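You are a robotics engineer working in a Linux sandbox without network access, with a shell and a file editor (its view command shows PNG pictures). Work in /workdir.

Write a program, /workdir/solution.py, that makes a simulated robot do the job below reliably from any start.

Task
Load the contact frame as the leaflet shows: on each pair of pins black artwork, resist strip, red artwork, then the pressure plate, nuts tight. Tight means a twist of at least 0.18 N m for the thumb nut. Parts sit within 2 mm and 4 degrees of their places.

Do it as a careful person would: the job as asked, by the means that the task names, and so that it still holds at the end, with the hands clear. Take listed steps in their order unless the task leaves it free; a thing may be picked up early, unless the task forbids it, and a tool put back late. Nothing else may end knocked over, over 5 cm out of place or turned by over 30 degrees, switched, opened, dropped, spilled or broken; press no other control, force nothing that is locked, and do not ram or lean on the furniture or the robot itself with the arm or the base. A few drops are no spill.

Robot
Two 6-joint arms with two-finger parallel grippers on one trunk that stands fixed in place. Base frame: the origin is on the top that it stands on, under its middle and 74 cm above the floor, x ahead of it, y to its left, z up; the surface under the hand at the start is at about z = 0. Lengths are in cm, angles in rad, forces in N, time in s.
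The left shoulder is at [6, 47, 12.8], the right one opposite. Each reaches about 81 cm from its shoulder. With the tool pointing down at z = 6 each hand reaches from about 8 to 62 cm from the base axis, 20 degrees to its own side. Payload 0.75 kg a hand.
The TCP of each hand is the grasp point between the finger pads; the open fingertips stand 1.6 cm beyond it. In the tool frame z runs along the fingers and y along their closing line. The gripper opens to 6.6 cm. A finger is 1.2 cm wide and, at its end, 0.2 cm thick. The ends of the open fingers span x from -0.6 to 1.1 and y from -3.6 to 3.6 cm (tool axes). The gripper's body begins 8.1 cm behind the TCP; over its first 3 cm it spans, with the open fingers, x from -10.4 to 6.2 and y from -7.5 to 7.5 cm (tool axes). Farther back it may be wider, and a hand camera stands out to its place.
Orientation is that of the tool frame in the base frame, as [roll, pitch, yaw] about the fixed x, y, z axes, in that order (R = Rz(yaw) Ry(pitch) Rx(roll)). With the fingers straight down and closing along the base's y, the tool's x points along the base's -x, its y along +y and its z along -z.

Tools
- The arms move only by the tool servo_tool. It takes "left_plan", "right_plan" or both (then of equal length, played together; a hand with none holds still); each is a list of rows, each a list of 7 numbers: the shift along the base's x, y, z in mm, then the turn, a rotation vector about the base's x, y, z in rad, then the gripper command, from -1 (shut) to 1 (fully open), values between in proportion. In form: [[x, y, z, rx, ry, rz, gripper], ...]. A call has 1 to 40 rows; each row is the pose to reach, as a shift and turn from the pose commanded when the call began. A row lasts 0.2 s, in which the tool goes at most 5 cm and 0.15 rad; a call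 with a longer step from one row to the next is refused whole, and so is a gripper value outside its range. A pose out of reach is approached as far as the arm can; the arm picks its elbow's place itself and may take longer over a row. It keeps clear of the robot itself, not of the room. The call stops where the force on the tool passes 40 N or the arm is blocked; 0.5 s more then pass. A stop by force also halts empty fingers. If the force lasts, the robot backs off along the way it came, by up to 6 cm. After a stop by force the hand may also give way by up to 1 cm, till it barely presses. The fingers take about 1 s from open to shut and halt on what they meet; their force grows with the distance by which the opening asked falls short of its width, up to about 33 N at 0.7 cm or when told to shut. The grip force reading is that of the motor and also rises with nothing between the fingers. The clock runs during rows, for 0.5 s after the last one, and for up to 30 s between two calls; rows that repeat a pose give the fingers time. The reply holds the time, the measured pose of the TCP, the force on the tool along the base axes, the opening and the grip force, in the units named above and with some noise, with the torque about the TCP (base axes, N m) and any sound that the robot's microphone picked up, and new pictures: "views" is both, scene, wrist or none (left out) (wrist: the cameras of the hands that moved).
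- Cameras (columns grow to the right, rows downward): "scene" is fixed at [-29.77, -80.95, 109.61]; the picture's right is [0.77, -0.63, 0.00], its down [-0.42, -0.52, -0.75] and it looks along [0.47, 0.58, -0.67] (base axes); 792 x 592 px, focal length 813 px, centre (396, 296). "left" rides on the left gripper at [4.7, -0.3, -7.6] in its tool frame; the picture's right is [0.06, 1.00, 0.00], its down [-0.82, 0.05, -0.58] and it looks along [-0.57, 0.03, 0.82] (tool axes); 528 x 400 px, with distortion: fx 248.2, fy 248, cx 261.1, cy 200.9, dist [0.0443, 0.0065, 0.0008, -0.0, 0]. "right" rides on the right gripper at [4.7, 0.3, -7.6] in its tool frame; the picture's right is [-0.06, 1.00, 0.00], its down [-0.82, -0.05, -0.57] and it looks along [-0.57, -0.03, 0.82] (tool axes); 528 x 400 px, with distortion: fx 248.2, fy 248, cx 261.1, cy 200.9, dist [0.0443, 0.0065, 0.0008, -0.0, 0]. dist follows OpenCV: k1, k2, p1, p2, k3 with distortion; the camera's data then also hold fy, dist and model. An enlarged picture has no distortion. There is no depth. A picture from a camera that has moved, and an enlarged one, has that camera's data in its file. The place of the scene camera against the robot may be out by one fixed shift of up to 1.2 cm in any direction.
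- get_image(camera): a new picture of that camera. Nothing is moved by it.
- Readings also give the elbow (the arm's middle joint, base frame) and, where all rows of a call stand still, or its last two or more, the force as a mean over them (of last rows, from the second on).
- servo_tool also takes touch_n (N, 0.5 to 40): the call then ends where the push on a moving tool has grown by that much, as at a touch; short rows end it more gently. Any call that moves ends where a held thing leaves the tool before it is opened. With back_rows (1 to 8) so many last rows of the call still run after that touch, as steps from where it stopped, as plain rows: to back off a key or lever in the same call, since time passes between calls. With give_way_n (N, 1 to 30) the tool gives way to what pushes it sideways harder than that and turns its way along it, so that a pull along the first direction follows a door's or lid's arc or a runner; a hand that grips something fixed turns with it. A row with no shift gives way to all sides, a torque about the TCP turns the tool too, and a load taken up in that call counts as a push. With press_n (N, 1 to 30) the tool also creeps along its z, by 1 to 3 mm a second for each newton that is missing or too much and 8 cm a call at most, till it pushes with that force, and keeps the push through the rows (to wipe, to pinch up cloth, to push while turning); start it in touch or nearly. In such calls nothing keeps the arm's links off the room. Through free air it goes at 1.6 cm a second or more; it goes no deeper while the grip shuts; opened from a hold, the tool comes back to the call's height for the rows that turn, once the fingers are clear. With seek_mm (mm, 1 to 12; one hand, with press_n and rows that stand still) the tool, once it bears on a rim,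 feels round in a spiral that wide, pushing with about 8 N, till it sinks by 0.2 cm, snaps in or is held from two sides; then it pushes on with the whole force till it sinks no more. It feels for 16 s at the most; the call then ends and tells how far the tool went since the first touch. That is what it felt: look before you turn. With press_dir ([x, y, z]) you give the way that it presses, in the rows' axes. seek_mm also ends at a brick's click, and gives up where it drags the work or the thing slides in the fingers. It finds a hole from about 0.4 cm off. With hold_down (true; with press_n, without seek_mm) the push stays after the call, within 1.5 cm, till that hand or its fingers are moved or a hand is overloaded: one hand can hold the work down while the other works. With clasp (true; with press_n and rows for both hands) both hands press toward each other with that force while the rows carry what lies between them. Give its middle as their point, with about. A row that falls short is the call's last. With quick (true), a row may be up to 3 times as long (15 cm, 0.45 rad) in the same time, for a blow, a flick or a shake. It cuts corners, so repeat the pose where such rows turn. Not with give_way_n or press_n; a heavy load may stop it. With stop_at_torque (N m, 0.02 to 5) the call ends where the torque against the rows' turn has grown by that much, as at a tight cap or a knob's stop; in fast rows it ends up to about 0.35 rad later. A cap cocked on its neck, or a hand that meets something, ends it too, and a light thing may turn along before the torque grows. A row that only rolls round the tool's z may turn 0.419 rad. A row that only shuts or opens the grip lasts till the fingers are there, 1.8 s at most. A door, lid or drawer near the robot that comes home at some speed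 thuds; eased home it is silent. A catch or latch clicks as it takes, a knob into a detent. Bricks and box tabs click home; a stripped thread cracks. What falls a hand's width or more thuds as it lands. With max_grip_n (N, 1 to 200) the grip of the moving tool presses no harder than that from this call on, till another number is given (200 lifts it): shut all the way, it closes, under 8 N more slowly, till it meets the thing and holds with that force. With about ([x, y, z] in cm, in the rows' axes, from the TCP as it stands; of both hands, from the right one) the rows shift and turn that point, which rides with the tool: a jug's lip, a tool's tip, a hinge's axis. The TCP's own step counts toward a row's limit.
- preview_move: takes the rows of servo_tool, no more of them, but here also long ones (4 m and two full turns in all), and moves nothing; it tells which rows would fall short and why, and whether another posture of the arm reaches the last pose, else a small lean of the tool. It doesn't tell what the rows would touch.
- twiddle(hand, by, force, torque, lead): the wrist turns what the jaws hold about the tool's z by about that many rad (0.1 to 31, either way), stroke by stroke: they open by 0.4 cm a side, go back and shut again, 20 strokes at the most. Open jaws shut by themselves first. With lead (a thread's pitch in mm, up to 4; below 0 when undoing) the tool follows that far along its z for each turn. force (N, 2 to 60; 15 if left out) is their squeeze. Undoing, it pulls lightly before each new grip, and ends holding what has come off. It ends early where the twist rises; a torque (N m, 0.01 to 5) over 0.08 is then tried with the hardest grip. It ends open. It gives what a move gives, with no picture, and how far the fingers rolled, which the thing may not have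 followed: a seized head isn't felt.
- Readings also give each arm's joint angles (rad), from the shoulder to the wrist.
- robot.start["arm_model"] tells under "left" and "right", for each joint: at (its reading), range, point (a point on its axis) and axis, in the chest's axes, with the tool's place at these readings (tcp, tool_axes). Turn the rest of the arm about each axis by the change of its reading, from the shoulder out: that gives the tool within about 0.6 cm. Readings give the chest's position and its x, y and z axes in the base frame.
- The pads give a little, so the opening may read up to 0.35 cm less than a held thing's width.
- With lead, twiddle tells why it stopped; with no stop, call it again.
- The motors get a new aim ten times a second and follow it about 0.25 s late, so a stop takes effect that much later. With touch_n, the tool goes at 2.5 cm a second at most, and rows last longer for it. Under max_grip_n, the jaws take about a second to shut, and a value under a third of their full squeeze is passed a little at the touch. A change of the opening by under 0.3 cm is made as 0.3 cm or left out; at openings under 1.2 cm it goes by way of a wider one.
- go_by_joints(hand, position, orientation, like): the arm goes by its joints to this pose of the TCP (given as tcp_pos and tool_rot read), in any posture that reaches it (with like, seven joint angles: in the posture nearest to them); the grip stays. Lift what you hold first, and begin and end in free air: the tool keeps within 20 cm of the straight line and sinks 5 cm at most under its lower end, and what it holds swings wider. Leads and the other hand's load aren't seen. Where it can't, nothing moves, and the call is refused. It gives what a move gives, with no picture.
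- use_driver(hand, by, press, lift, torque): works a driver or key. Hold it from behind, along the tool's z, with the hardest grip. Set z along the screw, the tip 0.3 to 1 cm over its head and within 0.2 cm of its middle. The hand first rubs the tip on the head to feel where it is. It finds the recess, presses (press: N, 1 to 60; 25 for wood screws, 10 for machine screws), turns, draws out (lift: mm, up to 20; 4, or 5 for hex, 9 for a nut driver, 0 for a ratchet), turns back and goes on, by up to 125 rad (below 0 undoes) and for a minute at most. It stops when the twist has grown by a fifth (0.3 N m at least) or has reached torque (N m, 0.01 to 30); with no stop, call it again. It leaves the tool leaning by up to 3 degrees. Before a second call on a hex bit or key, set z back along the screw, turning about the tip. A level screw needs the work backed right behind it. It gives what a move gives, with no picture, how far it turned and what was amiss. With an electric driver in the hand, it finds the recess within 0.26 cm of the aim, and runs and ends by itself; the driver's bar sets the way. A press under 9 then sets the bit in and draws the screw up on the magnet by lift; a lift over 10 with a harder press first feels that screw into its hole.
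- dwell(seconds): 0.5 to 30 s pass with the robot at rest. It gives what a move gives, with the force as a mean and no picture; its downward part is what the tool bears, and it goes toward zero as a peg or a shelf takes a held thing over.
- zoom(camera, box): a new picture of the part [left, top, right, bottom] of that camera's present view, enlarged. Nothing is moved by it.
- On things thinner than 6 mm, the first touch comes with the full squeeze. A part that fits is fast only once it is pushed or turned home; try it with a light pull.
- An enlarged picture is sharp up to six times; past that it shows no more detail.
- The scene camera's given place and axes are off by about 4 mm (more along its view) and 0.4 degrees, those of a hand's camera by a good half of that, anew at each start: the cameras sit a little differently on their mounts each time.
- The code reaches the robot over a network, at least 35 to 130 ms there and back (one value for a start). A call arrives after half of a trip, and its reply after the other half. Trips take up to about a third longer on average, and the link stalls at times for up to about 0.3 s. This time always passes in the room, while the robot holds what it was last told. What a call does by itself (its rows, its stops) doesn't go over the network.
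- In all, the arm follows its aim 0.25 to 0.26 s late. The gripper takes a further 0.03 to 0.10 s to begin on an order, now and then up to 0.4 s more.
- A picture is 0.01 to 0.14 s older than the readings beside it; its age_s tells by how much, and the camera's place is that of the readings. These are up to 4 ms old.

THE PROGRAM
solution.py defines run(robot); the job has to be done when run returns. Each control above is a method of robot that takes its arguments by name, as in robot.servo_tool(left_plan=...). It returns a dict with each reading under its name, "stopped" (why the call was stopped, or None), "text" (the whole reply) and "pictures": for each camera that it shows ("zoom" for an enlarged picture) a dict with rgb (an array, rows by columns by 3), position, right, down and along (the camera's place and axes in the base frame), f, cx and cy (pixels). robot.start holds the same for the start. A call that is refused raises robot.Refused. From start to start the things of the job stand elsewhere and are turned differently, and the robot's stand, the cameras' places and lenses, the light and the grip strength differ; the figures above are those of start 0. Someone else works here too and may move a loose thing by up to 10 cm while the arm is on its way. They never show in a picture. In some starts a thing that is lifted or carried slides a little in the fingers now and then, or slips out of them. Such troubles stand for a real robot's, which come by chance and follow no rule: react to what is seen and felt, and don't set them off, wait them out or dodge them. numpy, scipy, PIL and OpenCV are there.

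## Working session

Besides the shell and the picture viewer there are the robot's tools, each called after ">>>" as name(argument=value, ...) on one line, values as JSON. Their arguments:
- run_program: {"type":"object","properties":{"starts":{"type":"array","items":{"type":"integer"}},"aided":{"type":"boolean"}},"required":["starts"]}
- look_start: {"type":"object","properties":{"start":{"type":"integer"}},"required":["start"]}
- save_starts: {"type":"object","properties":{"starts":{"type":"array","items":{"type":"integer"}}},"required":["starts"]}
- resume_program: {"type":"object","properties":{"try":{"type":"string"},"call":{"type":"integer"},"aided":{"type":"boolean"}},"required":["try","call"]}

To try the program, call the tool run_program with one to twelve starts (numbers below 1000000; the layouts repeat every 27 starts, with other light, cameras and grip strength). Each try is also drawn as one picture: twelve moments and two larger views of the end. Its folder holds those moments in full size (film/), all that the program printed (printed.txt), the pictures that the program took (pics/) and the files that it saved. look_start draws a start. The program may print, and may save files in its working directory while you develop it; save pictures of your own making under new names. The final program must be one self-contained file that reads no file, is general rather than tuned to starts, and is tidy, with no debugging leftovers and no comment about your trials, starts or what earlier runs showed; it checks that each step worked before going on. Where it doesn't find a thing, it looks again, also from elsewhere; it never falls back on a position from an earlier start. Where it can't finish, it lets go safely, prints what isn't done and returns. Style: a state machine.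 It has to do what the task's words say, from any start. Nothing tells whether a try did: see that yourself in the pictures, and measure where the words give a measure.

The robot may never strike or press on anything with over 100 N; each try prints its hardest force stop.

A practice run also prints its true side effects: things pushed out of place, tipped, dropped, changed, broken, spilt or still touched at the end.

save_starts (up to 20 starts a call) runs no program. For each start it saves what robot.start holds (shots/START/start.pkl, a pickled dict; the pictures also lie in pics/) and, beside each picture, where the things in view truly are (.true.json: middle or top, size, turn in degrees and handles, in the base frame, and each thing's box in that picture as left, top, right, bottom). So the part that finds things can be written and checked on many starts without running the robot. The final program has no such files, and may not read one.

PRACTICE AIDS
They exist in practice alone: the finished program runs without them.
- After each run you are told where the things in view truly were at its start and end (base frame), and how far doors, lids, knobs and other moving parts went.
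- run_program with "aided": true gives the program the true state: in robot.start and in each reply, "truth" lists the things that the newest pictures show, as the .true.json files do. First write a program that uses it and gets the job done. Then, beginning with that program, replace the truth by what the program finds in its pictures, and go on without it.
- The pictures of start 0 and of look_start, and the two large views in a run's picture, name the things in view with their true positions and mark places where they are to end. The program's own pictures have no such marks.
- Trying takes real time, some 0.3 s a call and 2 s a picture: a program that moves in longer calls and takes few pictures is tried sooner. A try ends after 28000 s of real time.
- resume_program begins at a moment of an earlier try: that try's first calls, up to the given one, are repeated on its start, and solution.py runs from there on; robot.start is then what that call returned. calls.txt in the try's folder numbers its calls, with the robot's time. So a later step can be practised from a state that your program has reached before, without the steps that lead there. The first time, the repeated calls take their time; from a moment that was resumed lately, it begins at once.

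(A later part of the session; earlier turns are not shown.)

```bash
cd /workdir && cat src/40_arm.py src/50_bench.py
```

```text
# ---------------------------------------------------------------------------
# An arm: its kinematics, their calibration from pictures, and its moves
# ---------------------------------------------------------------------------

DOWN = np.diag([-1.0, 1.0, -1.0])
FINGERTIP = np.array([0.28, 0.0, 1.62])     # middle of the fingers' ends, in tool axes
TRAVEL_HEIGHT = 9.0


class Trouble(Exception):
    """A step did not work out; the text says what was seen or felt."""


class NotSeen(Trouble):
    def __init__(self, thing):
        super().__init__(f"the {thing.kind.name} is not seen at {thing.at.round(1)}")
        self.thing = thing


class Stopped(Trouble):
    """The robot ended a move early."""


def hand_axes(heading, lean=0.0):
    """Fingers down, the hand camera looking toward heading; lean swings its gaze downward."""
    return rot(Z_AXIS * heading) @ rot(Y_AXIS * lean) @ DOWN


def fingertips_at(point, heading, lean=0.0):
    R = hand_axes(heading, lean)
    return pose(point - R @ FINGERTIP, R)


def twists(axes, points, at):
    """Columns: the shift of point at and the turn, for a unit turn about each axis."""
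    return np.vstack([np.cross(axes, at - points).T, np.transpose(axes)])


class Chain:
    """The six joints as the robot describes them."""

    def __init__(self, start, side):
        model, chest = start["arm_model"][side], np.array(start["chest position"])
        self.used = [k for k, axis in enumerate(model["axis"]) if norm(axis) > 0.5]
        self.at, self.range = (np.array(model[key])[self.used] for key in ("at", "range"))
        self.points = np.array(model["point"])[self.used] + chest
        self.axes = unit(np.array(model["axis"])[self.used])
        axes = Rotation.from_matrix(np.transpose(model["tool_axes"])).as_matrix()
        self.tool = pose(model["tcp"] + chest, axes)
        self.shoulder = self.points[1]
        self.low = self.range[:, 0] + (0.03, 0.03, 0.35, 1.4, 2.0, 0.03)
        self.high = self.range[:, 1] - (0.03, 0.03, 0.03, 1.4, 0.03, 0.03)

    def forward(self, q):
        """The tool's pose, and the axes of the joints with a point on each."""
        T, axes, points = np.eye(4), [], []
        for axis, point, angle in zip(self.axes, self.points, q - self.at):
            axes.append(T[:3, :3] @ axis)
            points.append(T[:3, :3] @ point + T[:3, 3])
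            R = rot(axis * angle)
            T = T @ pose(point - R @ point, R)
        return T @ self.tool, np.array(axes), np.array(points)

    def solve(self, T, q):
        """The joint angles near q that give pose T, or None."""
        for _ in range(40):
            now, axes, points = self.forward(q)
            gap = pose_gap(now, T)
            if np.abs(gap).max() < 1e-5:
                return np.r_[q[:5], wrap(q[5])]
            step = np.linalg.lstsq(twists(axes, points, now[:3, 3]), gap, rcond=1e-6)[0]
            q = q + step * min(1.0, 0.4 / np.abs(step[:5]).max())
        return None

    def posture(self, T):
        """The elbow-up joint angles for pose T, or None where they come near a limit."""
        here, there = (P[:2, 3] - self.shoulder[:2] for P in (self.tool, T))
        swing = wrap(np.arctan2(there[1], there[0]) - np.arctan2(here[1], here[0]))
        q = np.array([self.at[0] + swing * self.axes[0, 2], 0.2, 1.5, 0.0, 1.4, 0.0])
        gap = pose_gap(self.forward(q)[0], T)
        q[5] = gap[5]
        q = self.solve(T, q)
        return q if q is not None and np.all((q > self.low) & (q < self.high)) else None

    def strain(self, q):
        """A cost that grows with the wrist's roll and toward the joints' limits and the trunk."""
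        elbow, wrist = self.forward(q)[2][[2, 4], :2]
        forearm = np.linalg.norm(np.linspace(elbow, wrist, 12), axis=1).min()
        trunk = min(forearm - 18, wrist[0] - 14 + max(0, abs(wrist[1]) - 20) / 4)
        room = np.r_[np.minimum(q - self.low, self.high - q) - (0.07, 0.07, 0.15, 0.2, 0.05, 0.12), trunk]
        tight = np.maximum(1 - room / (0.2, 0.2, 0.4, 0.2, 0.2, 0.15, 2.5), 0)
        return 0.2 * abs(q[5]) + 2.5 * tight @ tight if room.min() > 0 else np.inf


class Calibration:
    """What lies between the readings and the truth: joint offsets, the arm's base, the camera's mount."""
    NOISE = np.r_[[0.025] * 3, [0.08 * DEG] * 3]

    def __init__(self, chain, mount):
        self.chain, self.given_mount = chain, mount
        self.prior = np.r_[[2.5 * DEG] * 6, 2.0, 2.0, 1.0, 0.5 * DEG, 0.5 * DEG, 2 * DEG, [0.2] * 3, [0.3 * DEG] * 3]
        self.covariance = np.diag(self.prior ** 2)
        self.sightings = []
        self.take(np.zeros(18))

    def take(self, values):
        self.values, self.offsets = values, values[:6]
        foot = pose(self.chain.points[0])
        self.base = moved(foot, values[6:12]) @ inv(foot)
        self.mount = moved(self.given_mount, values[12:])

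    def tool(self, q):
        return self.base @ self.chain.forward(q + self.offsets)[0]

    def slopes(self, q, in_camera):
        """The pose of a thing that the camera sees so, and how each value changes it (its own axes)."""
        tool, axes, points = self.chain.forward(q + self.offsets)
        tool, axes, points = self.base @ tool, axes @ self.base[:3, :3].T, apply(self.base, points)
        camera = tool @ self.mount
        T, R, none = camera @ in_camera, tool[:3, :3], np.zeros((3, 3))
        J = np.hstack([twists(axes, points, T[:3, 3]),
                       np.vstack([np.eye(3), none]), twists(np.eye(3), points[0], T[:3, 3]),
                       np.vstack([R, none]), twists(R.T, camera[:3, 3], T[:3, 3])])
        return T, np.kron(np.eye(2), T[:3, :3].T) @ J

    def doubt(self, q, in_camera):
        """How far off a thing's place in the camera may be, along and about its own axes."""
        J = self.slopes(q, in_camera)[1]
        return np.sqrt(np.diag(J @ self.covariance @ J.T))

    def gain(self, q, in_camera):
        """How much a sighting of a thing at that pose in the camera would teach."""
        J = self.slopes(q, in_camera)[1] / (self.NOISE * norm(in_camera[:3, 3]) / 15)[:, None]
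        return np.linalg.slogdet(np.eye(6) + J @ self.covariance @ J.T)[1]

    def learn(self, q, fit, truth):
        """Adds a sighting of a thing whose true pose is known."""
        self.sightings.append((q, fit.T, truth, np.linalg.inv(fit.covariance + np.diag(self.NOISE ** 2))))
        for _ in range(2):
            information, pull = np.diag(self.prior ** -2.0), -self.values / self.prior ** 2
            for q, in_camera, truth, weight in self.sightings:
                T, J = self.slopes(q, in_camera)
                off = inv(T) @ truth
                miss = np.r_[off[:3, 3], rot_vector(off[:3, :3])]
                expected = np.linalg.inv(weight) + J @ self.covariance @ J.T
                weight = weight / (1 + miss @ np.linalg.solve(expected, miss) / 20)
                information += J.T @ weight @ J
                pull += J.T @ weight @ miss
            self.take(self.values + np.linalg.solve(information, pull))
        self.covariance = np.linalg.inv(information)


class Slack:
    """Learns how far each joint trails its command, so that the command can lead it by as much.

    The trail is made of friction, the sag under the arm's weight, a part that varies from move to
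    move, and the error in the commanded pose as it is reckoned here.
    """
    SCATTER = np.array([2.0, 2.5, 4.0, 2.0, 3.0, 2.5]) * 1e-3

    def __init__(self, chain):
        self.chain = chain
        friction, sag = np.array([[2.6, 17, 6.5, 3, 4, 2.8], [0, 19, 11, 70, 35, 0]]) * 1e-3
        self.values = np.r_[np.zeros(6), friction, sag, 0, 0, 0.45, 0, -0.006, 0]
        spread = np.r_[self.SCATTER, friction / 4, sag / 3, [0.2] * 3, [0.004] * 3]
        self.covariance = np.diag(spread ** 2)

    def slopes(self, q, sides):
        T, axes, points = self.chain.forward(q)
        lever = np.cross(axes, apply(T, (0, 0, -12)) - points)[:, 2] / 40
        load = np.r_[1, 0.18 + 0.82 * abs(lever[1]), 1, 1, 1, 1]
        own = np.eye(6)
        own[3:, 3:] = T[:3, :3]
        reckoning = np.linalg.lstsq(twists(axes, points, T[:3, 3]), own, rcond=1e-4)[0]
        return np.hstack([np.eye(6), np.diag(sides * load), np.diag(lever), -reckoning])

    def command(self, q, sides=0.0):
        """The command that holds the joints at q; sides, from -1 to 1, is which way it pulls them."""
        return q + self.slopes(q, sides) @ self.values

    def sides(self, q, command):
        middle = self.command(q)
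        return (command - middle) / (self.command(q, 1.0) - middle)

    def restart(self):
        """After a stop the robot takes the measured pose as its command."""
        self.values[18:] = self.covariance[18:] = self.covariance[:, 18:] = 0
        self.covariance[18:, 18:] = np.diag(np.r_[[0.1] * 3, [0.002] * 3] ** 2)

    def learn(self, q, command, travel, last_leg):
        """After a free move: a joint that moved to the end trails by its full friction."""
        kept = np.r_[[np.exp(-0.03 - norm(travel) / 0.25)] * 6, np.ones(18)]
        self.values *= kept
        self.covariance *= np.outer(kept, kept)
        self.covariance[:6, :6] += np.diag((1 - kept[:6] ** 2) * self.SCATTER ** 2)
        sides = self.sides(q, command)
        moving = (np.abs(last_leg) > 1.5e-3) & (travel * last_leg > 0)
        use = moving | (np.abs(sides) > 1)
        H = self.slopes(q, np.sign(np.where(moving, last_leg, sides)))[use]
        noise = np.diag((0.5 * self.SCATTER + 0.02 * np.minimum(np.abs(last_leg), 0.1))[use] ** 2)
        gain = self.covariance @ H.T @ np.linalg.inv(H @ self.covariance @ H.T + noise)
        self.values += gain @ ((command - q)[use] - H @ self.values)
        self.values[6:12] = np.maximum(self.values[6:12], 1e-3)
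        self.covariance -= gain @ H @ self.covariance


class Arm:
    FINGER = np.array([(0.66, 0.0, 2.0), (0.66, 0.25, 2.0), (-0.2, 0.0, 1.75), (-0.2, 0.25, 1.75),
                       (2.35, 0.0, -4.3), (2.75, 0.5, -4.7), (2.55, 2.6, -4.2), (2.2, 2.7, -5.5),
                       (-1.0, 0.0, -3.0), (-1.0, 0.0, -6.0), (1.0, 4.0, -7.0), (2.3, 3.3, -4.6)])

    def __init__(self, robot, side):
        self.robot, self.side = robot, side
        self.chain = Chain(robot.start, side)
        self.slack, self.grip = Slack(self.chain), 1.0
        self.shunned = []   # poses that something kept the hand from
        self.read(robot.start)
        self.command = self.chain.solve(pose(self.chain.forward(self.q)[0][:3, 3], DOWN), self.q)
        camera = View(robot.start["pictures"][side]).read_pose
        self.calibration = Calibration(self.chain, inv(self.chain.forward(self.q)[0]) @ camera)

    def read(self, reply):
        """Takes the joint angles that best agree with both the read angles and the read pose."""
        side = self.side
        R = Rotation.from_euler("xyz", reply[side + "_tool_rot"]).as_matrix()
        q = np.array(reply[side + "_joint angles"])[self.chain.used]
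        T, axes, points = self.chain.forward(q)
        trust = np.array([0.04] * 3 + [0.7] * 3)
        J = twists(axes, points, T[:3, 3]) * trust[:, None]
        gap = pose_gap(T, pose(reply[side + "_tcp_pos"], R)) * trust
        self.q = q + np.linalg.solve(J.T @ J + np.eye(6), J.T @ gap)
        self.opening = reply[side + "_opening"]
        self.twist = -R[:, 2] @ reply[side + "_wrist_torque"]
        return reply

    @property
    def tool(self):
        return self.calibration.tool(self.q)

    @property
    def camera(self):
        return self.tool @ self.calibration.mount

    def posture(self, T):
        """The joint readings at which the tool truly is at T, or None."""
        q = self.chain.posture(inv(self.calibration.base) @ T)
        return None if q is None else q - self.calibration.offsets

    def call(self, tool, **arguments):
        reply = self.read(getattr(self.robot, tool)(**arguments))
        if reply["stopped"] or "out of reach" in reply["text"]:
            self.command = self.q
            self.slack.restart()
            raise Stopped(f"the {self.side} hand stopped: {reply['stopped'] or 'out of reach'}")
        return reply

    def plan(self, commands):
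        """Joint commands as rows for the robot."""
        begin, rows, turned = self.chain.forward(self.command)[0], [], np.zeros(3)
        for command in commands:
            way, short = np.split(pose_gap(begin, self.chain.forward(command)[0]), 2)
            turned = min(short, short - 2 * np.pi * unit(short), key=lambda each: norm(each - turned))
            rows.append(np.r_[10 * way, turned, self.grip].tolist())
        return {self.side + "_plan": rows}

    def play(self, commands, **options):
        """Sends joint commands, as rows of a permitted length."""
        rows = [self.command]
        for command in commands:
            gap = pose_gap(*(self.chain.forward(c)[0] for c in (rows[-1], command)))
            count = int(max(norm(gap[:3]) / 4.4, norm(gap[3:]) / 0.138)) + 1
            rows += list(np.linspace(rows[-1], command, count + 1)[1:])
        for leg in np.array_split(rows[1:], (len(rows) + 38) // 40):
            reply = self.call("servo_tool", **self.plan(leg), **options)
            self.command = leg[-1]
        return reply

    def route(self, start, goal, stride=1):
        """Joint angles, row by row, that take the TCP straight to a goal and ease off at the end."""
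        model = self.calibration
        begin, T = model.tool(start), model.tool(goal)
        span = max(norm(T[:3, 3] - begin[:3, 3]) / 3.5, norm(pose_gap(begin, T)[3:]) / 0.12,
                   np.abs(goal - start).max() / 0.12, 1e-6)
        count = int(np.ceil(span / stride))
        shares = np.arange(1, count + 1) / count
        if count > 1:
            shares = np.insert(shares, -1, 1 - 0.25 / count)
        route = []
        for share in shares:
            q = start + share * (goal - start)
            way = pose(begin[:3, 3] + share * (T[:3, 3] - begin[:3, 3]), model.tool(q)[:3, :3])
            straight = self.chain.solve(inv(model.base) @ way, q + model.offsets)
            route.append(q if straight is None else straight - model.offsets)
        return route

    def go(self, T, touching=False):
        """Moves the tool straight to its true pose T; touching, where it may meet something."""
        goal = self.posture(T)
        if goal is None:
            raise Trouble(f"the {self.side} hand cannot reach {T[:3, 3].round(1)}")
        route = np.array([self.q, self.q] + self.route(self.q, goal))
        travels = route[2:] - route[:-2]
        resting = np.clip(self.slack.sides(self.q, self.command), -0.5, 0.5)
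        sides = np.where(np.abs(travels) > 6e-4, np.sign(travels), resting)
        self.play([self.slack.command(q, side) for q, side in zip(route[2:], sides)])
        if not touching:
            self.slack.learn(self.q, self.command, self.q - route[0], travels[-1])

    def lifted(self, T, rise):
        """Pose T lifted, and drawn in or pushed out as far as the arm's reach requires."""
        inward = unit((self.chain.shoulder - T[:3, 3]) * (1, 1, 0))
        choices = [pose(rise * (Z_AXIS + pull * inward)) @ T for pull in (0, 0.4, 0.8, -0.4, 1.4)]
        return next((P for P in choices if self.posture(P) is not None), choices[0])

    def raised(self, T):
        """Pose T lifted to travelling height."""
        rise = TRAVEL_HEIGHT - apply(T, FINGERTIP)[2]
        return self.lifted(T, rise) if rise > 1.5 else T

    def travel(self, T):
        """Goes to T over the things on the bench."""
        now = self.tool
        for waypoint in (self.raised(now), self.raised(T)):
            if waypoint is not now and waypoint is not T:
                self.go(waypoint)
        self.go(T)

    def may_travel(self, T):
        """Whether the robot would let the arm go to T, with some room to its trunk and its own base."""
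        stops = [self.q] + [self.posture(P) for P in (self.raised(self.tool), self.raised(T), T)]
        if any(q is None for q in stops):
            return False
        for P, toward in product((T, self.raised(T)), (np.zeros(3), self.chain.shoulder)):
            nearer = self.posture(pose(unit((toward - T[:3, 3]) * (1, 1, 0))) @ P)
            stops += [] if nearer is None else [nearer]
        route = [q for a, b in zip(stops, stops[1:]) for q in self.route(a, b, stride=4)]
        plan = self.plan([self.slack.command(q) for q in route[:40]])
        return "every row is in reach" in self.robot.preview_move(**plan)["text"]

    def miss(self, T, points=(FINGERTIP,)):
        """The largest sideways and vertical distances of these tool points from where T has them."""
        gaps = apply(T, points) - apply(self.tool, points)
        return np.linalg.norm(gaps[:, :2], axis=1).max(), np.abs(gaps[:, 2]).max()

    def settle(self, T, points=(FINGERTIP,), sideways=0.08, vertical=0.15, touching=False):
        """Goes to T and corrects till the tool is there within the tolerances, or gives up near it."""
        slack = copy.deepcopy(self.slack)
        for tries in range(8):
            excess = np.subtract(self.miss(T, points), (sideways, vertical)).max()
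            if excess <= 0:
                return
            if tries > 2 and excess > 0.3:
                self.slack = slack
                self.shunned.append(T)
                raise Trouble(f"the {self.side} hand is held off {T[:3, 3].round(1)}")
            self.go(T, touching=touching)

    def dip_slope(self, point):
        """How a tool point moves for each radian of the shoulder alone."""
        _, axes, points = self.chain.forward(self.q + self.calibration.offsets)
        base = self.calibration.base
        return np.cross(base[:3, :3] @ axes[1], apply(self.tool, point) - apply(base, points[1]))

    def dip(self, depth, point, wiggle=0.0):
        """Lowers the tool by the shoulder alone, so that friction holds the other joints in line.

        With wiggle (cm) the waist and wrist then circle, which lets a chamfer draw the part in.
        """
        travel = np.eye(6)[1] * depth / -self.dip_slope(point)[2]
        low = self.slack.command(self.q + travel, np.sign(travel))
        commands = [low - travel * share for share in (1.0, 0.6, 0.3, 0.0)]
        if wiggle:
            swing = self.slack.values[6:12] + wiggle / np.array([40, 40, 35, 20, 22, 6])
            commands += [low + swing * (np.cos(a), 0, 0, 0, np.sin(a), np.cos(1.5 * a))
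                         for a in np.arange(8) * np.pi / 2] + [low]
        self.play(commands)

    def roll(self, angle, press=False, **options):
        """Turns the last joint alone to this reading; with press, the shoulder bears down by some newtons."""
        route = np.linspace(self.q, np.r_[self.q[:5], angle], min(int(abs(angle - self.q[5]) / 0.06) + 2, 41))
        try:
            self.play([self.slack.command(q, 1.6 * press * np.eye(6)[1]) for q in route[1:]], **options)
        except Stopped as stop:
            if "torque" not in str(stop):
                raise

    def set_fingers(self, opening, force=None):
        """Opens or shuts the fingers where the hand stands, and returns the opening that they got to."""
        self.grip = float(np.clip(2 * opening / FULL_OPENING - 1, -1, 1))
        options = {} if force is None else {"max_grip_n": force}
        resting = self.slack.command(self.q)
        self.play([resting] if opening else [(resting + self.command) / 2] * 3, **options)
        return self.opening

    def look(self):
        self.call("dwell", seconds=0.5)
        return self.mask_fingers(View(self.robot.get_image(camera=self.side)["pictures"][self.side]))

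    def zoom(self, view, points, margin=0.5):
        """An enlarged view round these points (camera axes), from the same place as view."""
        pixels = view.pixels(points)
        room = margin * view.f[0] / points[:, 2].min()
        half = max((np.ptp(pixels, axis=0) / 2 + room) / view.size) * view.size
        half = np.clip(half, view.size / 10, view.size / 2 - 1)
        middle = np.clip((pixels.min(0) + pixels.max(0)) / 2, half, view.size - half)
        box = np.rint(np.r_[middle - half, middle + half]).astype(int).tolist()
        return self.mask_fingers(View(self.robot.zoom(camera=self.side, box=box)["pictures"]["zoom"]))

    def mask_fingers(self, view):
        for side in (-1, 1):
            corners = (self.FINGER + (0, self.opening / 2, 0)) * (1, side, 1)
            seen = apply(inv(self.calibration.mount), corners)
            pixels = seen[:, :2] / np.maximum(seen[:, 2:], 0.5) * view.f + view.centre
            cv2.fillConvexPoly(view.free, cv2.convexHull(np.rint(pixels).astype(np.int32)), 0)
        view.free = cv2.erode(view.free, np.ones((7, 7), np.uint8), iterations=round(view.f[0] / 250))
        return view

    def view_pose(self, point, distance, heading, lean, row=-0.3):
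        """The tool pose from which the camera has point this far off, above the fingers in its picture."""
        R = hand_axes(heading, lean)
        return pose(point - R @ apply(self.calibration.mount, distance * unit((0, row, 1))), R)
# ---------------------------------------------------------------------------
# What is known about the bench
# ---------------------------------------------------------------------------


def hand_outline(opening):
    """Points on the fingers and on the gripper's body, in tool axes."""
    fingers = [(x, side * (opening / 2 + out), z) for side in (-1, 1)
               for z, out, xs in ((1.62, 0.3, (-0.3, 1.0)), (1.05, 0.5, (-0.4, 1.1)), (0.3, 0.8, (-0.5, 1.3)),
                                  (-1.0, 1.4, (-0.7, 1.7)), (-4.0, 2.7, (-1.2, 2.6))) for x in xs]
    body = [(x, side * y, z) for side in (-1, 1)
            for x, y, z in ((2.5, 7.5, -8.1), (-2.5, 7.5, -8.1), (2.5, 4, -8.1), (-2.5, 4, -8.1), (6.2, 2.3, -7.6),
                            (-6.5, 2.5, -8.1), (-10.4, 2.5, -8.1), (-10.4, 0, -8.1), (-10.4, 2.5, -13))]
    return np.array(fingers), np.array(body)


def finger_gaps(points, opening):
    """Roughly how far each point (tool axes) is from the room that the fingers need to shut from this opening."""
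    x, out, back = points[:, 0], np.abs(points[:, 1]) - opening / 2, 1.62 - points[:, 2]
    sides = np.array([np.maximum(-0.3 - 0.16 * back - x, x - 1.0 - 0.28 * back),
                      np.maximum(-0.8 - out, 0.92 * (out - 0.3 - 0.42 * back)), -back])
    return np.linalg.norm(np.maximum(sides, 0), axis=0) + np.minimum(sides.max(0), 0)


class Bench:
    """The frame with its seats, and the things round it."""
    ROBOT = ([rod((0, 0), 5.5, (0, 7)), rod((0, 0), 2.5, (0, 60))]
             + [rod((6, y), radius, (0, top)) for y in (-47, 47) for radius, top in ((9, 1), (6, 9))])

    def __init__(self):
        self.seats = seats_in_order()
        self.frame = Thing(FRAME, np.eye(4), Frame(self.seats))
        self.things = []

    def seated(self, seat):
        """The seat's part as it is meant to sit."""
        return Thing(seat.kind, self.frame.T @ shift(*seat.at), seat.shape)

    def loose(self, kind):
        return [thing for thing in self.things if thing.kind is kind]

    def lacking(self):
        """The kinds of which fewer are known than the empty seats call for."""
        needs = [LEAFLET] + [seat.kind for seat in self.seats if not seat.filled]
        return [kind for kind in dict.fromkeys(needs) if len(self.loose(kind)) < needs.count(kind)]

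    def is_mistaken(self, thing):
        """Whether a find is really a part already seated, a bit of the frame, the holder or the leaflet's print."""
        on_frame = np.all(np.abs(apply(inv(self.frame.T), thing.at)[:2]) < Frame.half)
        if thing.kind.round and on_frame and thing.at[2] < Frame.base / 2:
            return True
        if thing.kind is BLACK and any(norm((holder.at - thing.at)[:2]) < 3 for holder in self.loose(HOLDER)):
            return True
        reach = 0.25 * thing.kind.size + 1.2
        for seat in self.seats:
            lookalike = seat.kind is thing.kind if seat.filled else (seat.kind, thing.kind) == (BLACK, RESIST)
            if lookalike and norm((self.seated(seat).at - thing.at)[:2]) < reach:
                return True
        places = [apply(inv(leaflet.T), thing.at) for leaflet in self.loose(LEAFLET)]
        return thing.kind is not LEAFLET and any(x > 0 and abs(y) < 21 + x / 2 for x, y, _ in places)

    def note(self, thing):
        """Keeps a find, unless the same thing has been seen better before."""
        twins = [other for other in self.loose(thing.kind)
                 if norm((other.at - thing.at)[:2]) < 0.5 * thing.kind.size + 1.5]
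        if all(thing.spread <= twin.spread for twin in twins):
            kept = [other for other in self.things if other not in twins] + [thing]
            self.things = [other for other in kept if not self.is_mistaken(other)]

    def forget(self, thing):
        self.things = [other for other in self.things if other is not thing]

    def solids(self, but=None):
        return [solid for thing in self.things + [self.frame] if thing is not but for solid in thing.solids]

    def gaps(self, points, but=None):
        """How far each point is from the nearest known thing."""
        return np.min([solid.distance(points) for solid in self.solids(but) + self.ROBOT], axis=0)

    def gap_to_posts(self, T, opening, part):
        """How near the fingers of a hand at T come to a pin, stud or nut as they shut on a part."""
        posts = [solid for solid in self.solids(but=part) if solid.round]
        axes = [apply(inv(T) @ post.T, np.outer(np.linspace(-1, 1, 7), post.half[2] * Z_AXIS)) for post in posts]
        return min(finger_gaps(axis, opening).min() - post.half[0] - 0.1 for post, axis in zip(posts, axes))

    def crowding(self, T, opening, part=None):
        """A cost that grows as a hand at T comes near to things other than the part that it is to take.

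        It is infinite where the hand would hit one.
        """
        fingers, body = (apply(T, points) for points in hand_outline(opening))
        gaps = self.gaps(np.vstack([fingers, body]), but=part)
        finger_gap, body_gap = gaps[:len(fingers)].min(), min(gaps[len(fingers):].min(), body[:, 2].min())
        if part:
            finger_gap = min(finger_gap, self.gap_to_posts(T, opening, part))
        if finger_gap < -0.3 or body_gap < 1.0:
            return np.inf
        return 2 * max(0, 1 - finger_gap / 0.8) ** 2 + 4 * max(0, 1 - body_gap / 3) ** 2

    def drawn_clear(self, part):
        """A part's pose; for a strip between the beds, drawn out from under the strips that overhang them."""
        x, y, z = apply(inv(self.frame.T), part.at)
        between_beds = part.kind in STRIPS and abs(x) < 14 and abs(y) < 2.5 and z < Frame.top - 0.6
        return pose((np.sign(x) * 14 - x) * between_beds * self.frame.T[:3, 0]) @ part.T

    def free_places(self, kind, near):
        """Where a part could be laid: a strip on an empty berth, else any part on bare bench, the nearest first."""
        outline = kind.shape.edges(1000 * Z_AXIS).at[::4] * (1, 1, 0)
        if Berth.top in kind.rests:
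            for berth in sorted(self.loose(BERTH), key=lambda berth: norm(berth.at - self.frame.at)):
                if all(thing.kind is BERTH or norm((thing.at - berth.at)[:2]) > 6.5 for thing in self.things):
                    yield shift(z=Berth.top) @ berth.T
        spots = [self.frame.at[:2] + offset for offset in product(range(-16, 21, 2), range(-32, 33, 2))]
        for spot, yaw in product(sorted(spots, key=lambda spot: norm(spot - near[:2])),
                                 (0.0,) if kind.round else (np.pi / 2, 0.0)):
            T = flat_pose(*spot, 0.0, yaw)
            points = apply(T, outline)
            if points[:, 0].min() > 14 and self.gaps(points + 0.4 * Z_AXIS).min() > 2.5:
                yield T
```

```bash
cd /workdir && cat src/33_kinds.py src/30_shapes.py; cat tw.py; cat trace.py; cat x_drop.py
```

```text
# ---------------------------------------------------------------------------
# The kinds of thing, how each is found and taken, and where it goes on the frame
# ---------------------------------------------------------------------------

TWO_WAYS = (0.0, np.pi)
ANY_WAY = tuple(np.arange(24) * np.pi / 12)
FULL_OPENING = 6.6


@dataclass(eq=False)
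class Kind:
    name: str
    shape: object
    size: float                 # from its middle to its farthest edge
    colour: tuple = None
    levels: tuple = ()          # heights above the bench at which its edges are sought
    swing: float = np.pi / 2    # how far it is turned either way in that search
    match: float = 0.5          # the least share of its edges that a find must match
    support: float = 0.78       # the least share that must be confirmed once it is fitted
    rests: tuple = (0.0,)       # heights at which it may lie, the likeliest first
    play: tuple = (1, 1, 1, 0.06, 0.06, 0.3)    # how far off it may be at a first look
    height: float = 0.0
    marks: tuple = ((0, 0, 0),)     # the points that have to meet their holes, pins or studs
    turns: tuple = TWO_WAYS     # turns about its upright that leave it the same
    holds: tuple = ()           # ways to take it, best first: cm off its middle, degrees of lean
    tilts: tuple = (0,)         # degrees by which the hand may also lean sideways on it
    tips: float = 0.0           # height on the part to which the fingertips go
    width: float = 0.0          # what the fingers close on
    opening: float = FULL_OPENING
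    force: float = 200.0

    @property
    def round(self):
        return self.turns is ANY_WAY


def strip_kind(name, colour, shape, support):
    return Kind(name, shape, 7.2, colour, levels=(1.0,), support=support, rests=(Berth.top, 0.0), height=shape.top,
                marks=tuple((x, 0, 0) for x in shape.holes), tips=-0.4, width=5.0, force=15.0,
                holds=((2, 20), (2, 30), (-2, 20), (-2, 30), (-5.2, 30), (-5.2, 36)), tilts=(0, -8, 8))


BLACK = strip_kind("black artwork", DARK, Strip(DARK, 0.3, (6.7, 2.45), 0.55), 0.78)
RESIST = strip_kind("resist strip", BRIGHT, Strip(EITHER, 0.2, (6.75, 2.5), 0.45), 0.88)
RED_FILM = strip_kind("red artwork", RED, Strip(RED, 0.3, (6.7, 2.45), 0.55), 0.78)
STRIPS = (BLACK, RESIST, RED_FILM)
PIN = Kind("register pin", Pin(1.0), Pin.radius, BRIGHT, rests=(Holder.sockets[0][2],),
           play=(1, 1, 0.05, 0.005, 0.005, 0.001), height=Pin.length, turns=ANY_WAY,
           holds=((0, 12), (0, 22), (0, 0), (0, 32)), tips=1.6, width=0.8, opening=2.8)
PLATE = Kind("pressure plate", Plate(), 12.5, DARK, levels=(0.0, Plate.top), height=Plate.handle_top,
             marks=tuple((0, y, 0) for y in Frame.studs),
             holds=((0, 15), (0, 25), (0, 0)), tips=1.3, width=1.4, opening=4.0)
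NUT = Kind("thumb nut", Nut(), Nut.radius, BRIGHT, levels=(Nut.top,), swing=0.0, match=0.72,
           play=(1, 1, 1, 0.02, 0.02, 0.001), height=Nut.top, turns=ANY_WAY,
           holds=((0.1, 0), (0.1, 15), (0.1, 28), (0.1, -20), (0.1, -35)),
           tips=0.5, width=2.55, opening=4.8, force=20.0)
FRAME = Kind("contact frame", Frame(), 14.4, BRIGHT, levels=(Frame.base, Frame.top), support=0.7)
HOLDER = Kind("pin holder", Holder(), 7.9, DARK, levels=(0.0, Holder.top), match=0.7)
LEAFLET = Kind("leaflet", Leaflet(), 21.0, BRIGHT, levels=(0.3,), swing=0.5, match=0.6, support=0.85,
               play=(1, 3, 0.1, 0.01, 0.01, 0.3))
BERTH = Kind("strip rack", Berth(), 5.0)


@dataclass(eq=False)
class Thing:
    kind: Kind
    T: np.ndarray
    shape: object = None
    spread: float = 0.0     # how uncertain its place was when it was found

    def __post_init__(self):
        self.shape = self.shape or self.kind.shape

    @property
    def at(self):
        return self.T[:3, 3]

    @property
    def solids(self):
        return [solid.placed(self.T) for solid in self.shape.solids]


@dataclass(eq=False)
class Seat:
    """A part's place in the frame's axes."""
    kind: Kind
    at: tuple
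    entry: float    # how far above that place it first meets its hole, pins or studs
    let_go: float   # how far above that place the fingers open
    tried: bool = False     # whether a part has been let go over it
    filled: bool = False
    twist: float = 0.0  # what a nut on it has been felt to withstand, in N m

    def __post_init__(self):
        self.shape = Pin(self.entry) if self.kind is PIN else self.kind.shape


def seats_in_order():
    pin_top, level = Frame.sockets[0][2] + Pin.length, Frame.top
    seats = [Seat(PIN, at, Frame.top - at[2], 0.15) for at in Frame.sockets]
    for kind in STRIPS:
        seats += [Seat(kind, (0, y, level), pin_top - level, 0.7) for y in Frame.beds]
        level += kind.height
    seats.append(Seat(PLATE, (0, 0, level), Frame.stud_top - level, 0.0))
    level += Plate.top
    return seats + [Seat(NUT, (0, y, level), Frame.stud_top - level, 0.6) for y in Frame.studs]
# ---------------------------------------------------------------------------
# The things' shapes. Each has its origin in the middle of its underside.
# ---------------------------------------------------------------------------


def reverse(tone):
    return -np.asarray(tone)


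class Pin:
    radius, length = 0.397, 3.4

    def __init__(self, sunk=0.0):
        self.sunk = sunk
        self.solids = [rod((0, 0), self.radius, (sunk, self.length - 0.12))]

    def edges(self, eye):
        top = circle((0, 0, self.length), 0.275, EITHER, count=12)
        rim = circle((0, 0, self.length - 0.12), self.radius, EITHER, count=16)
        sides = rod_sides(eye, (0, 0), self.radius, (self.sunk + 0.1, self.length - 0.2), EITHER)
        return Edges.join([top, rim, sides])


class HeldPin(Pin):
    """A pin between the fingers, which shows both its ends."""

    def edges(self, eye):
        return Edges.join([circle((0, 0, 0.12), self.radius, EITHER, count=32),
                           circle((0, 0, self.length), 0.275, EITHER),
                           circle((0, 0, self.length - 0.12), self.radius, EITHER),
                           rod_sides(eye, (0, 0), self.radius, (0.15, 1.6), EITHER)])


class Holder:
    half, top = (7.8, 1.4), 1.4
    sockets = [(x, 0.0, 0.4) for x in (-6.0, -2.0, 2.0, 6.0)]
    solids = [block((0, 0), half, (0, top))]

    def edges(self, eye):
        return box_outline(eye, (0, 0), self.half, (0, self.top), DARK, silhouette=True)


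class Frame:
    half, base, top, stud_top = (7.98, 11.98), 1.135, 2.4, 5.4
    beds, studs = (-5.0, 5.0), (-10.0, 10.0)
    sockets = [(x, y, 1.2) for y in (-5.0, 5.0) for x in (-5.6, 5.6)]
    body = ([block((0, 0), half, (0, base))] + [block((0, y), (6.9, 1.9), (1.2, 2.4)) for y in beds]
            + [rod((0, y), 0.3, (1.2, 5.34)) for y in studs])

    def __init__(self, seats=()):
        self.seats = seats

    @property
    def solids(self):
        return self.body + [solid.placed(shift(*seat.at))
                            for seat in self.seats if seat.filled for solid in seat.shape.solids]

    def edges(self, eye):
        parts = [box_outline(eye, (0, 0), self.half, (0, self.base), BRIGHT, 0.4, 0.3)]
        for y in self.beds:
            stack = [seat for seat in self.seats if seat.filled and seat.at[:2] == (0, y)]
            parts.append(stack[-1].shape.outline(eye, 0.3).placed(shift(*stack[-1].at)) if stack
                         else box_outline(eye, (0, y), (6.9, 1.9), (0, self.top), BRIGHT))
        parts += [rod_sides(eye, (0, y), 0.3, (1.5, 5.3), EITHER, 0.5) for y in self.studs]
        for seat in self.seats[:len(self.sockets)]:
            parts.append(seat.shape.edges(eye - seat.at).placed(shift(*seat.at)) if seat.filled
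                         else circle((*seat.at[:2], self.top), 0.4, DARK))
        return Edges.join(parts)


class Strip:
    """An artwork or a resist strip; its length lies along x."""
    half, holes = (6.75, 2.5), (-5.6, 5.6)

    def __init__(self, tone, thickness, face, hole):
        self.tone, self.top, self.face, self.hole = tone, thickness, face, hole
        self.solids = [block((0, 0), self.half, (0, thickness))]

    def outline(self, eye, weight=1.0):
        return box_outline(eye, (0, 0), self.face, (0, self.top), self.tone, weight)

    def edges(self, eye):
        parts = [self.outline(eye)]
        parts += [circle((x, 0, self.top), self.hole, reverse(self.tone)) for x in self.holes]
        return Edges.join(parts)


class Berth:
    """The stretch of the two rails on which one strip lies."""
    top = 1.4
    solids = [block((x, 0), (0.55, 4.0), (0, 1.4)) for x in (-3.6, 3.6)]


class Plate:
    """The pressure plate; its length lies along y and its handle along x."""
    half, top, handle_top = (4.2, 11.8), 0.8, 3.4
    solids = ([block((0, y), (4.2, half), (0, 0.8)) for y, half in ((-9.9, 1.9), (0, 2.0), (9.9, 1.9))]
              + [block((x, 0), (0.35, 11.8), (0, 0.8)) for x in (-3.85, 3.85)]
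              + [block((0, 0), (2.5, 0.7), (top, handle_top))])

    def edges(self, eye):
        parts = [box_outline(eye, (0, 0), self.half, (0, self.top), DARK, silhouette=True)]
        parts += [box_outline(eye, (0, y), (3.5, 3.0), (self.top, 0), reverse(DARK), silhouette=True)
                  for y in (-5.0, 5.0)]
        return Edges.join(parts)


class Nut:
    radius, top, pitch, ribs = 1.28, 1.6, 0.1, 24
    solids = [rod((0, 0), radius, (0, top - 0.05))]

    def edges(self, eye):
        return Edges.join([circle((0, 0, self.top), 1.26, EITHER, count=48),
                           circle((0, 0, self.top), 0.335, DARK)])


class Leaflet:
    """The board that leans back along x, with its origin in the middle of its lower edge."""
    face = shift(z=0.3) @ turn(Y_AXIS, 30 * DEG)
    solids = [block((0.3, 0), (0.3, 21.0), (0, 29.7)).placed(face)]

    def edges(self, eye):
        parts = [line((0, -21, 0), (0, 21, 0), Z_AXIS, BRIGHT, step=0.5)]
        parts += [line((0, y, 0), (0, y, 5), -y * Y_AXIS / 21, BRIGHT, step=0.25) for y in (-21, 21)]
        return Edges.join(parts).placed(self.face)
import sys,re,glob
for r in sys.argv[1:]:
  for f in sorted(glob.glob(f'runs/{r}_start*/log.txt')):
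    out=[];cur=[]
    for l in open(f):
        m=re.search(r'roll .* tw (\S+) open (\S+) \[\s*(\S+)\s+(\S+)\s+([\d.]+)',l)
        if m: cur.append([float(m[1]),float(m[2]),float(m[5]),None])
        m=re.search(r'knurl \S+ truth (\S+)',l)
        if m and cur and m[1] not in('[]','None'): cur[-1][3]=float(m[1])
        if 'set_fingers (0' in l: cur=[]
        m=re.search(r'tighten (\d\S*)',l)
        if m:
            y=[c[3] for c in cur if c[3] is not None]
            d=sum((b-a+180)%360-180 for a,b in zip(y,y[1:]))
            out.append('%.2f n%d z%.2f>%.2f d%.0f'%(float(m[1]),len(cur),cur[0][2],cur[-1][2],d))
    print(f.split('/')[1],' | '.join(out))
# ---- tracing (development only)
LOG=open('log.txt','w',buffering=1); CALLS=[0]; DBG={'fits':True}
def log(*a): print('[%d]'%CALLS[0],*a,file=LOG)
class Counting:
    def __init__(s,r): s.r=r; s.start=r.start; s.Refused=r.Refused; s.t=0
    def __getattr__(s,n):
        f=getattr(s.r,n)
        def g(**k):
            CALLS[0]+=1; r=f(**k); s.t=r.get('t',s.t)
            if 'left_wrist_torque' in r: s.tq=r['left_wrist_torque'][2]
            if 'truth' in r: s.truth=r['truth']
            if n in('servo_tool','dwell'):
                x=[l for l in extra(r) if not l.startswith(('servo_tool','dwell'))]
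                if r['stopped'] or any(w in r['text'] for w in('sound','thud','click','crack','reach','short')): log('REPLY',r['stopped'],[l for l in x if not l.startswith('stopped')])
            if n=='preview_move' and 'every row is in reach' not in r['text']: log('   preview',r['text'][:DBG.get('n',260)].replace('\n',' | '))
            return r
        return g
_fit=fit_shape; INSEARCH=[0]
_best=best_fit
def best_fit(views,shape,T,freedom,reach,starts,**k):
    r=_best(views,shape,T,freedom,reach,starts,**k)
    if not INSEARCH[0]:
        im=draw(views[-1],shape,r.T); cv2.putText(im,'%d s%.2f v%.2f'%(CALLS[0],r.support,r.shown),(330,18),0,.55,(255,255,255),1,cv2.LINE_AA); save(im,type(shape).__name__)
        log('   fit d%03d'%NSAVE[0],type(shape).__name__,'s%.2f v%.2f d%.0f'%(r.support,r.shown,norm(T[:3,3])),show(inv(T)@r.T))
    return r
def wrapm(cls,name,fmt=None,search=False):
    f=getattr(cls,name)
    def g(s,*a,**k):
        INSEARCH[0]+=search
        try: r=f(s,*a,**k)
        except Exception as e:
            if fmt: log('  ',name,'RAISED',e)
            raise
        finally: INSEARCH[0]-=search
        if fmt:
            t=fmt(s,a,r)
            if t: log('  ',name,t)
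        return r
    setattr(cls,name,g)
def th(t): return '%s(%.1f,%.1f,%.2f|%.0f)'%(t.kind.name,*t.at,yaw_of(t.T)/DEG)
def hl(T): z=T[:3,2]; return 'tips%s head%.0f lean%.0f'%(apply(T,FINGERTIP).round(1),wrap(yaw_of(T)+np.pi)/DEG,np.arcsin(T[2,0])/DEG)
wrapm(Overhead,'find',None,True); wrapm(Overhead,'things',lambda s,a,r:' '.join(th(t) for t in r),True)
wrapm(Hand,'first_allowed',lambda s,a,r:a[0] and '%s n%d '%(s.side,len(a[0]))+('None' if r is None else 'k%d cost%.1f %s'%([c is r for c in a[0]].index(True),r.cost,hl(r.T))))
wrapm(Arm,'set_fingers',lambda s,a,r:'%s -> %s tips%s'%(a,r,apply(s.tool,FINGERTIP)))
wrapm(Arm,'dip',lambda s,a,r:'%.2f mark%s'%(a[0],apply(inv(s.bench.frame.T)@s.tool,apply(s.load.T,s.load.kind.marks) if s.load else FINGERTIP).round(2).tolist()))
wrapm(Arm,'settle',lambda s,a,r:'miss %.2f %.2f'%s.miss(*a[:2]))
wrapm(Arm,'roll',lambda s,a,r:a[0]!=STROKE and '%.2f q6 %.2f tw %.2f open %.2f %s'%(a[0],s.q[5],s.twist,s.opening,apply(s.tool,NUT_IN_HAND)))
def tyaw(s):
    t=[t for t in getattr(s.robot,'truth',[]) if t['name']=='thumb nut' and norm((np.array(t['centre'])-s.tool[:3,3])[:2])<4]
    return t and t[0]['yaw']
wrapm(Hand,'knurl',lambda s,a,r:'%.1f truth %s'%(r/DEG,tyaw(s)),True); wrapm(Hand,'tighten',lambda s,a,r:str(r))
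wrapm(Hand,'sight',lambda s,a,r:('nut at %s'%(s.camera@r.T)[:3,3]) if a[0].kind is NUT else None)
_col=colour_of
def colour_of(view,shape,T):
    r=_col(view,shape,T)
    if r is None and isinstance(shape,(Nut,Leaflet,Frame)): log('   no colour',type(shape).__name__,T[:3,3])
    return r
for st in State:
    if st is not State.DONE:
        def mk(n):
            f=getattr(Job,n)
            def g(s):
                if n!='next_step': log(n.upper(),'t=%.0f'%s.robot.t,s.hand.side,(s.seat.kind.name,s.seat.at) if s.seat else '',th(s.part) if s.part else '')
                if n=='recover':
                    log('TROUBLE',s.trouble)
                    if not isinstance(s.trouble,Trouble):
                        import traceback; tb=''.join(traceback.format_exception(type(s.trouble),s.trouble,s.trouble.__traceback__)); log('UNFORESEEN',tb); print('UNFORESEEN',tb[-100:])
                return f(s)
            setattr(Job,n,g)
        mk(st.name.lower())
wrapm(Hand,'sees_seated',lambda s,a,r:'' if r else 'NO')
def run(robot):
    t0=time.process_time(); j=Job(Counting(robot)); j.run(); print('cpu %.0f'%(time.process_time()-t0),[round(s.twist,2) for s in j.bench.seats[-2:]])
_col2=colour_of
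def colour_of(view,shape,T):
    r=_col2(view,shape,T)
    if isinstance(shape,Pin):
        c=view.sample(view.pixels(apply(T,[(0,0,3.4)]))[None])[0,0]; log('   pin colour',r is BRIGHT,c.round(),np.percentile(view.rgb[::4,::4,0],90),'d%.0f'%norm(T[:3,3]))
    return r
_settle=Arm.settle; _go=Arm.go; INSET=[]
def settle_(s,T,*a,**k):
    INSET.append([])
    try: return _settle(s,T,*a,**k)
    finally:
        L=INSET.pop()
        if len(L)>3 or sys.exc_info()[0]:
            for l in L: log('      go',l)
def go_(s,T,touching=False):
    _go(s,T,touching)
    if INSET: INSET[-1].append('%s dq%s lead%s q%s'%((apply(s.tool,FINGERTIP)-apply(T,FINGERTIP)).round(2),((s.q-s.posture(T))*1e3).round(1),((s.command-s.q)*1e3).round(1),s.q.round(2)))
Arm.settle=settle_; Arm.go=go_
def colvals(view,shape,T):
    edges = seen_edges(shape, inv(T)[:3, 3])
    edges = edges.only((edges.tone == edges.tone[0]).all(1) & (np.abs(edges.along[:, 2]) < 0.1))
    edges = edges.only(project_edges(view, edges, T)[2])
    if len(edges.at) == 0: return None
    pixels = view.pixels(apply(T, edges.at + 0.45 * edges.inward))
    return [int(v) for v in np.r_[np.median(view.sample(pixels[None])[0], axis=0),np.percentile(view.rgb[::4, ::4, 0], 90)]]
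COL=open('col.txt','w',buffering=1)
_hf=Hand.fit
def hf(s,view,thing,*a):
    r=_hf(s,view,thing,*a)
    if thing.kind in (BLACK,RESIST,RED_FILM,PLATE): print(CALLS[0],thing.kind.name.split()[0],'%.2f %.2f'%(r.support,r.shown),colvals(view,thing.shape,r.T),_col(view,thing.shape,r.T) is thing.kind.colour,file=COL)
    return r
Hand.fit=hf
_sf=Arm.set_fingers
def sf(s,opening,force=None):
    a=apply(s.tool,FINGERTIP); sd=s.slack.sides(s.q,s.command); r=_sf(s,opening,force); d=apply(s.tool,FINGERTIP)-a
    if opening==0 and abs(d[2])>0.12: log('   RISE',d,'sides',sd,'fric',(s.slack.values[6:12]*1e3).round(1))
    return r
Arm.set_fingers=sf
# ---- injected drops (development only)
_travel=Hand.travel; DROP={'p':0.45,'rng':None,'done':set(),'kinds':(BLACK,RESIST,RED_FILM,PLATE)}
def travel_(s,T):
    if DROP['rng'] is None: DROP['rng']=np.random.default_rng(int(abs(s.robot.start['left_tcp_pos'][0]*1000+s.robot.start['pictures']['left']['f']*977)))
    rng=DROP['rng']; seat=next((k for k,x in enumerate(s.bench.seats) if not x.filled),None)
    if s.load and s.load.kind in DROP['kinds'] and seat not in DROP['done'] and sys._getframe(1).f_code.co_name=='insert':
        DROP['done'].add(seat)
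        if rng.random()<DROP['p']:
            s.go(s.raised(s.tool)); u=max(0,rng.uniform(-0.2,1))
            a,b=s.q,s.posture(s.raised(T))
            route=s.route(a,b); s.go(s.calibration.tool(route[min(int(u*len(route)),len(route)-1)]))
            at=(s.tool@s.load.T)[:3,3]; s.grip=float(np.clip(2*(s.load.kind.width+1.2)/FULL_OPENING-1,-1,1))
            s.play([s.slack.command(s.q)]*3); s.grip=-1.0; s.play([s.slack.command(s.q)]*3)
            log('INJECTED DROP',s.load.kind.name,at); raise Stopped('dropped at %s'%at.round(0))
    _travel(s,T)
Hand.travel=travel_
```

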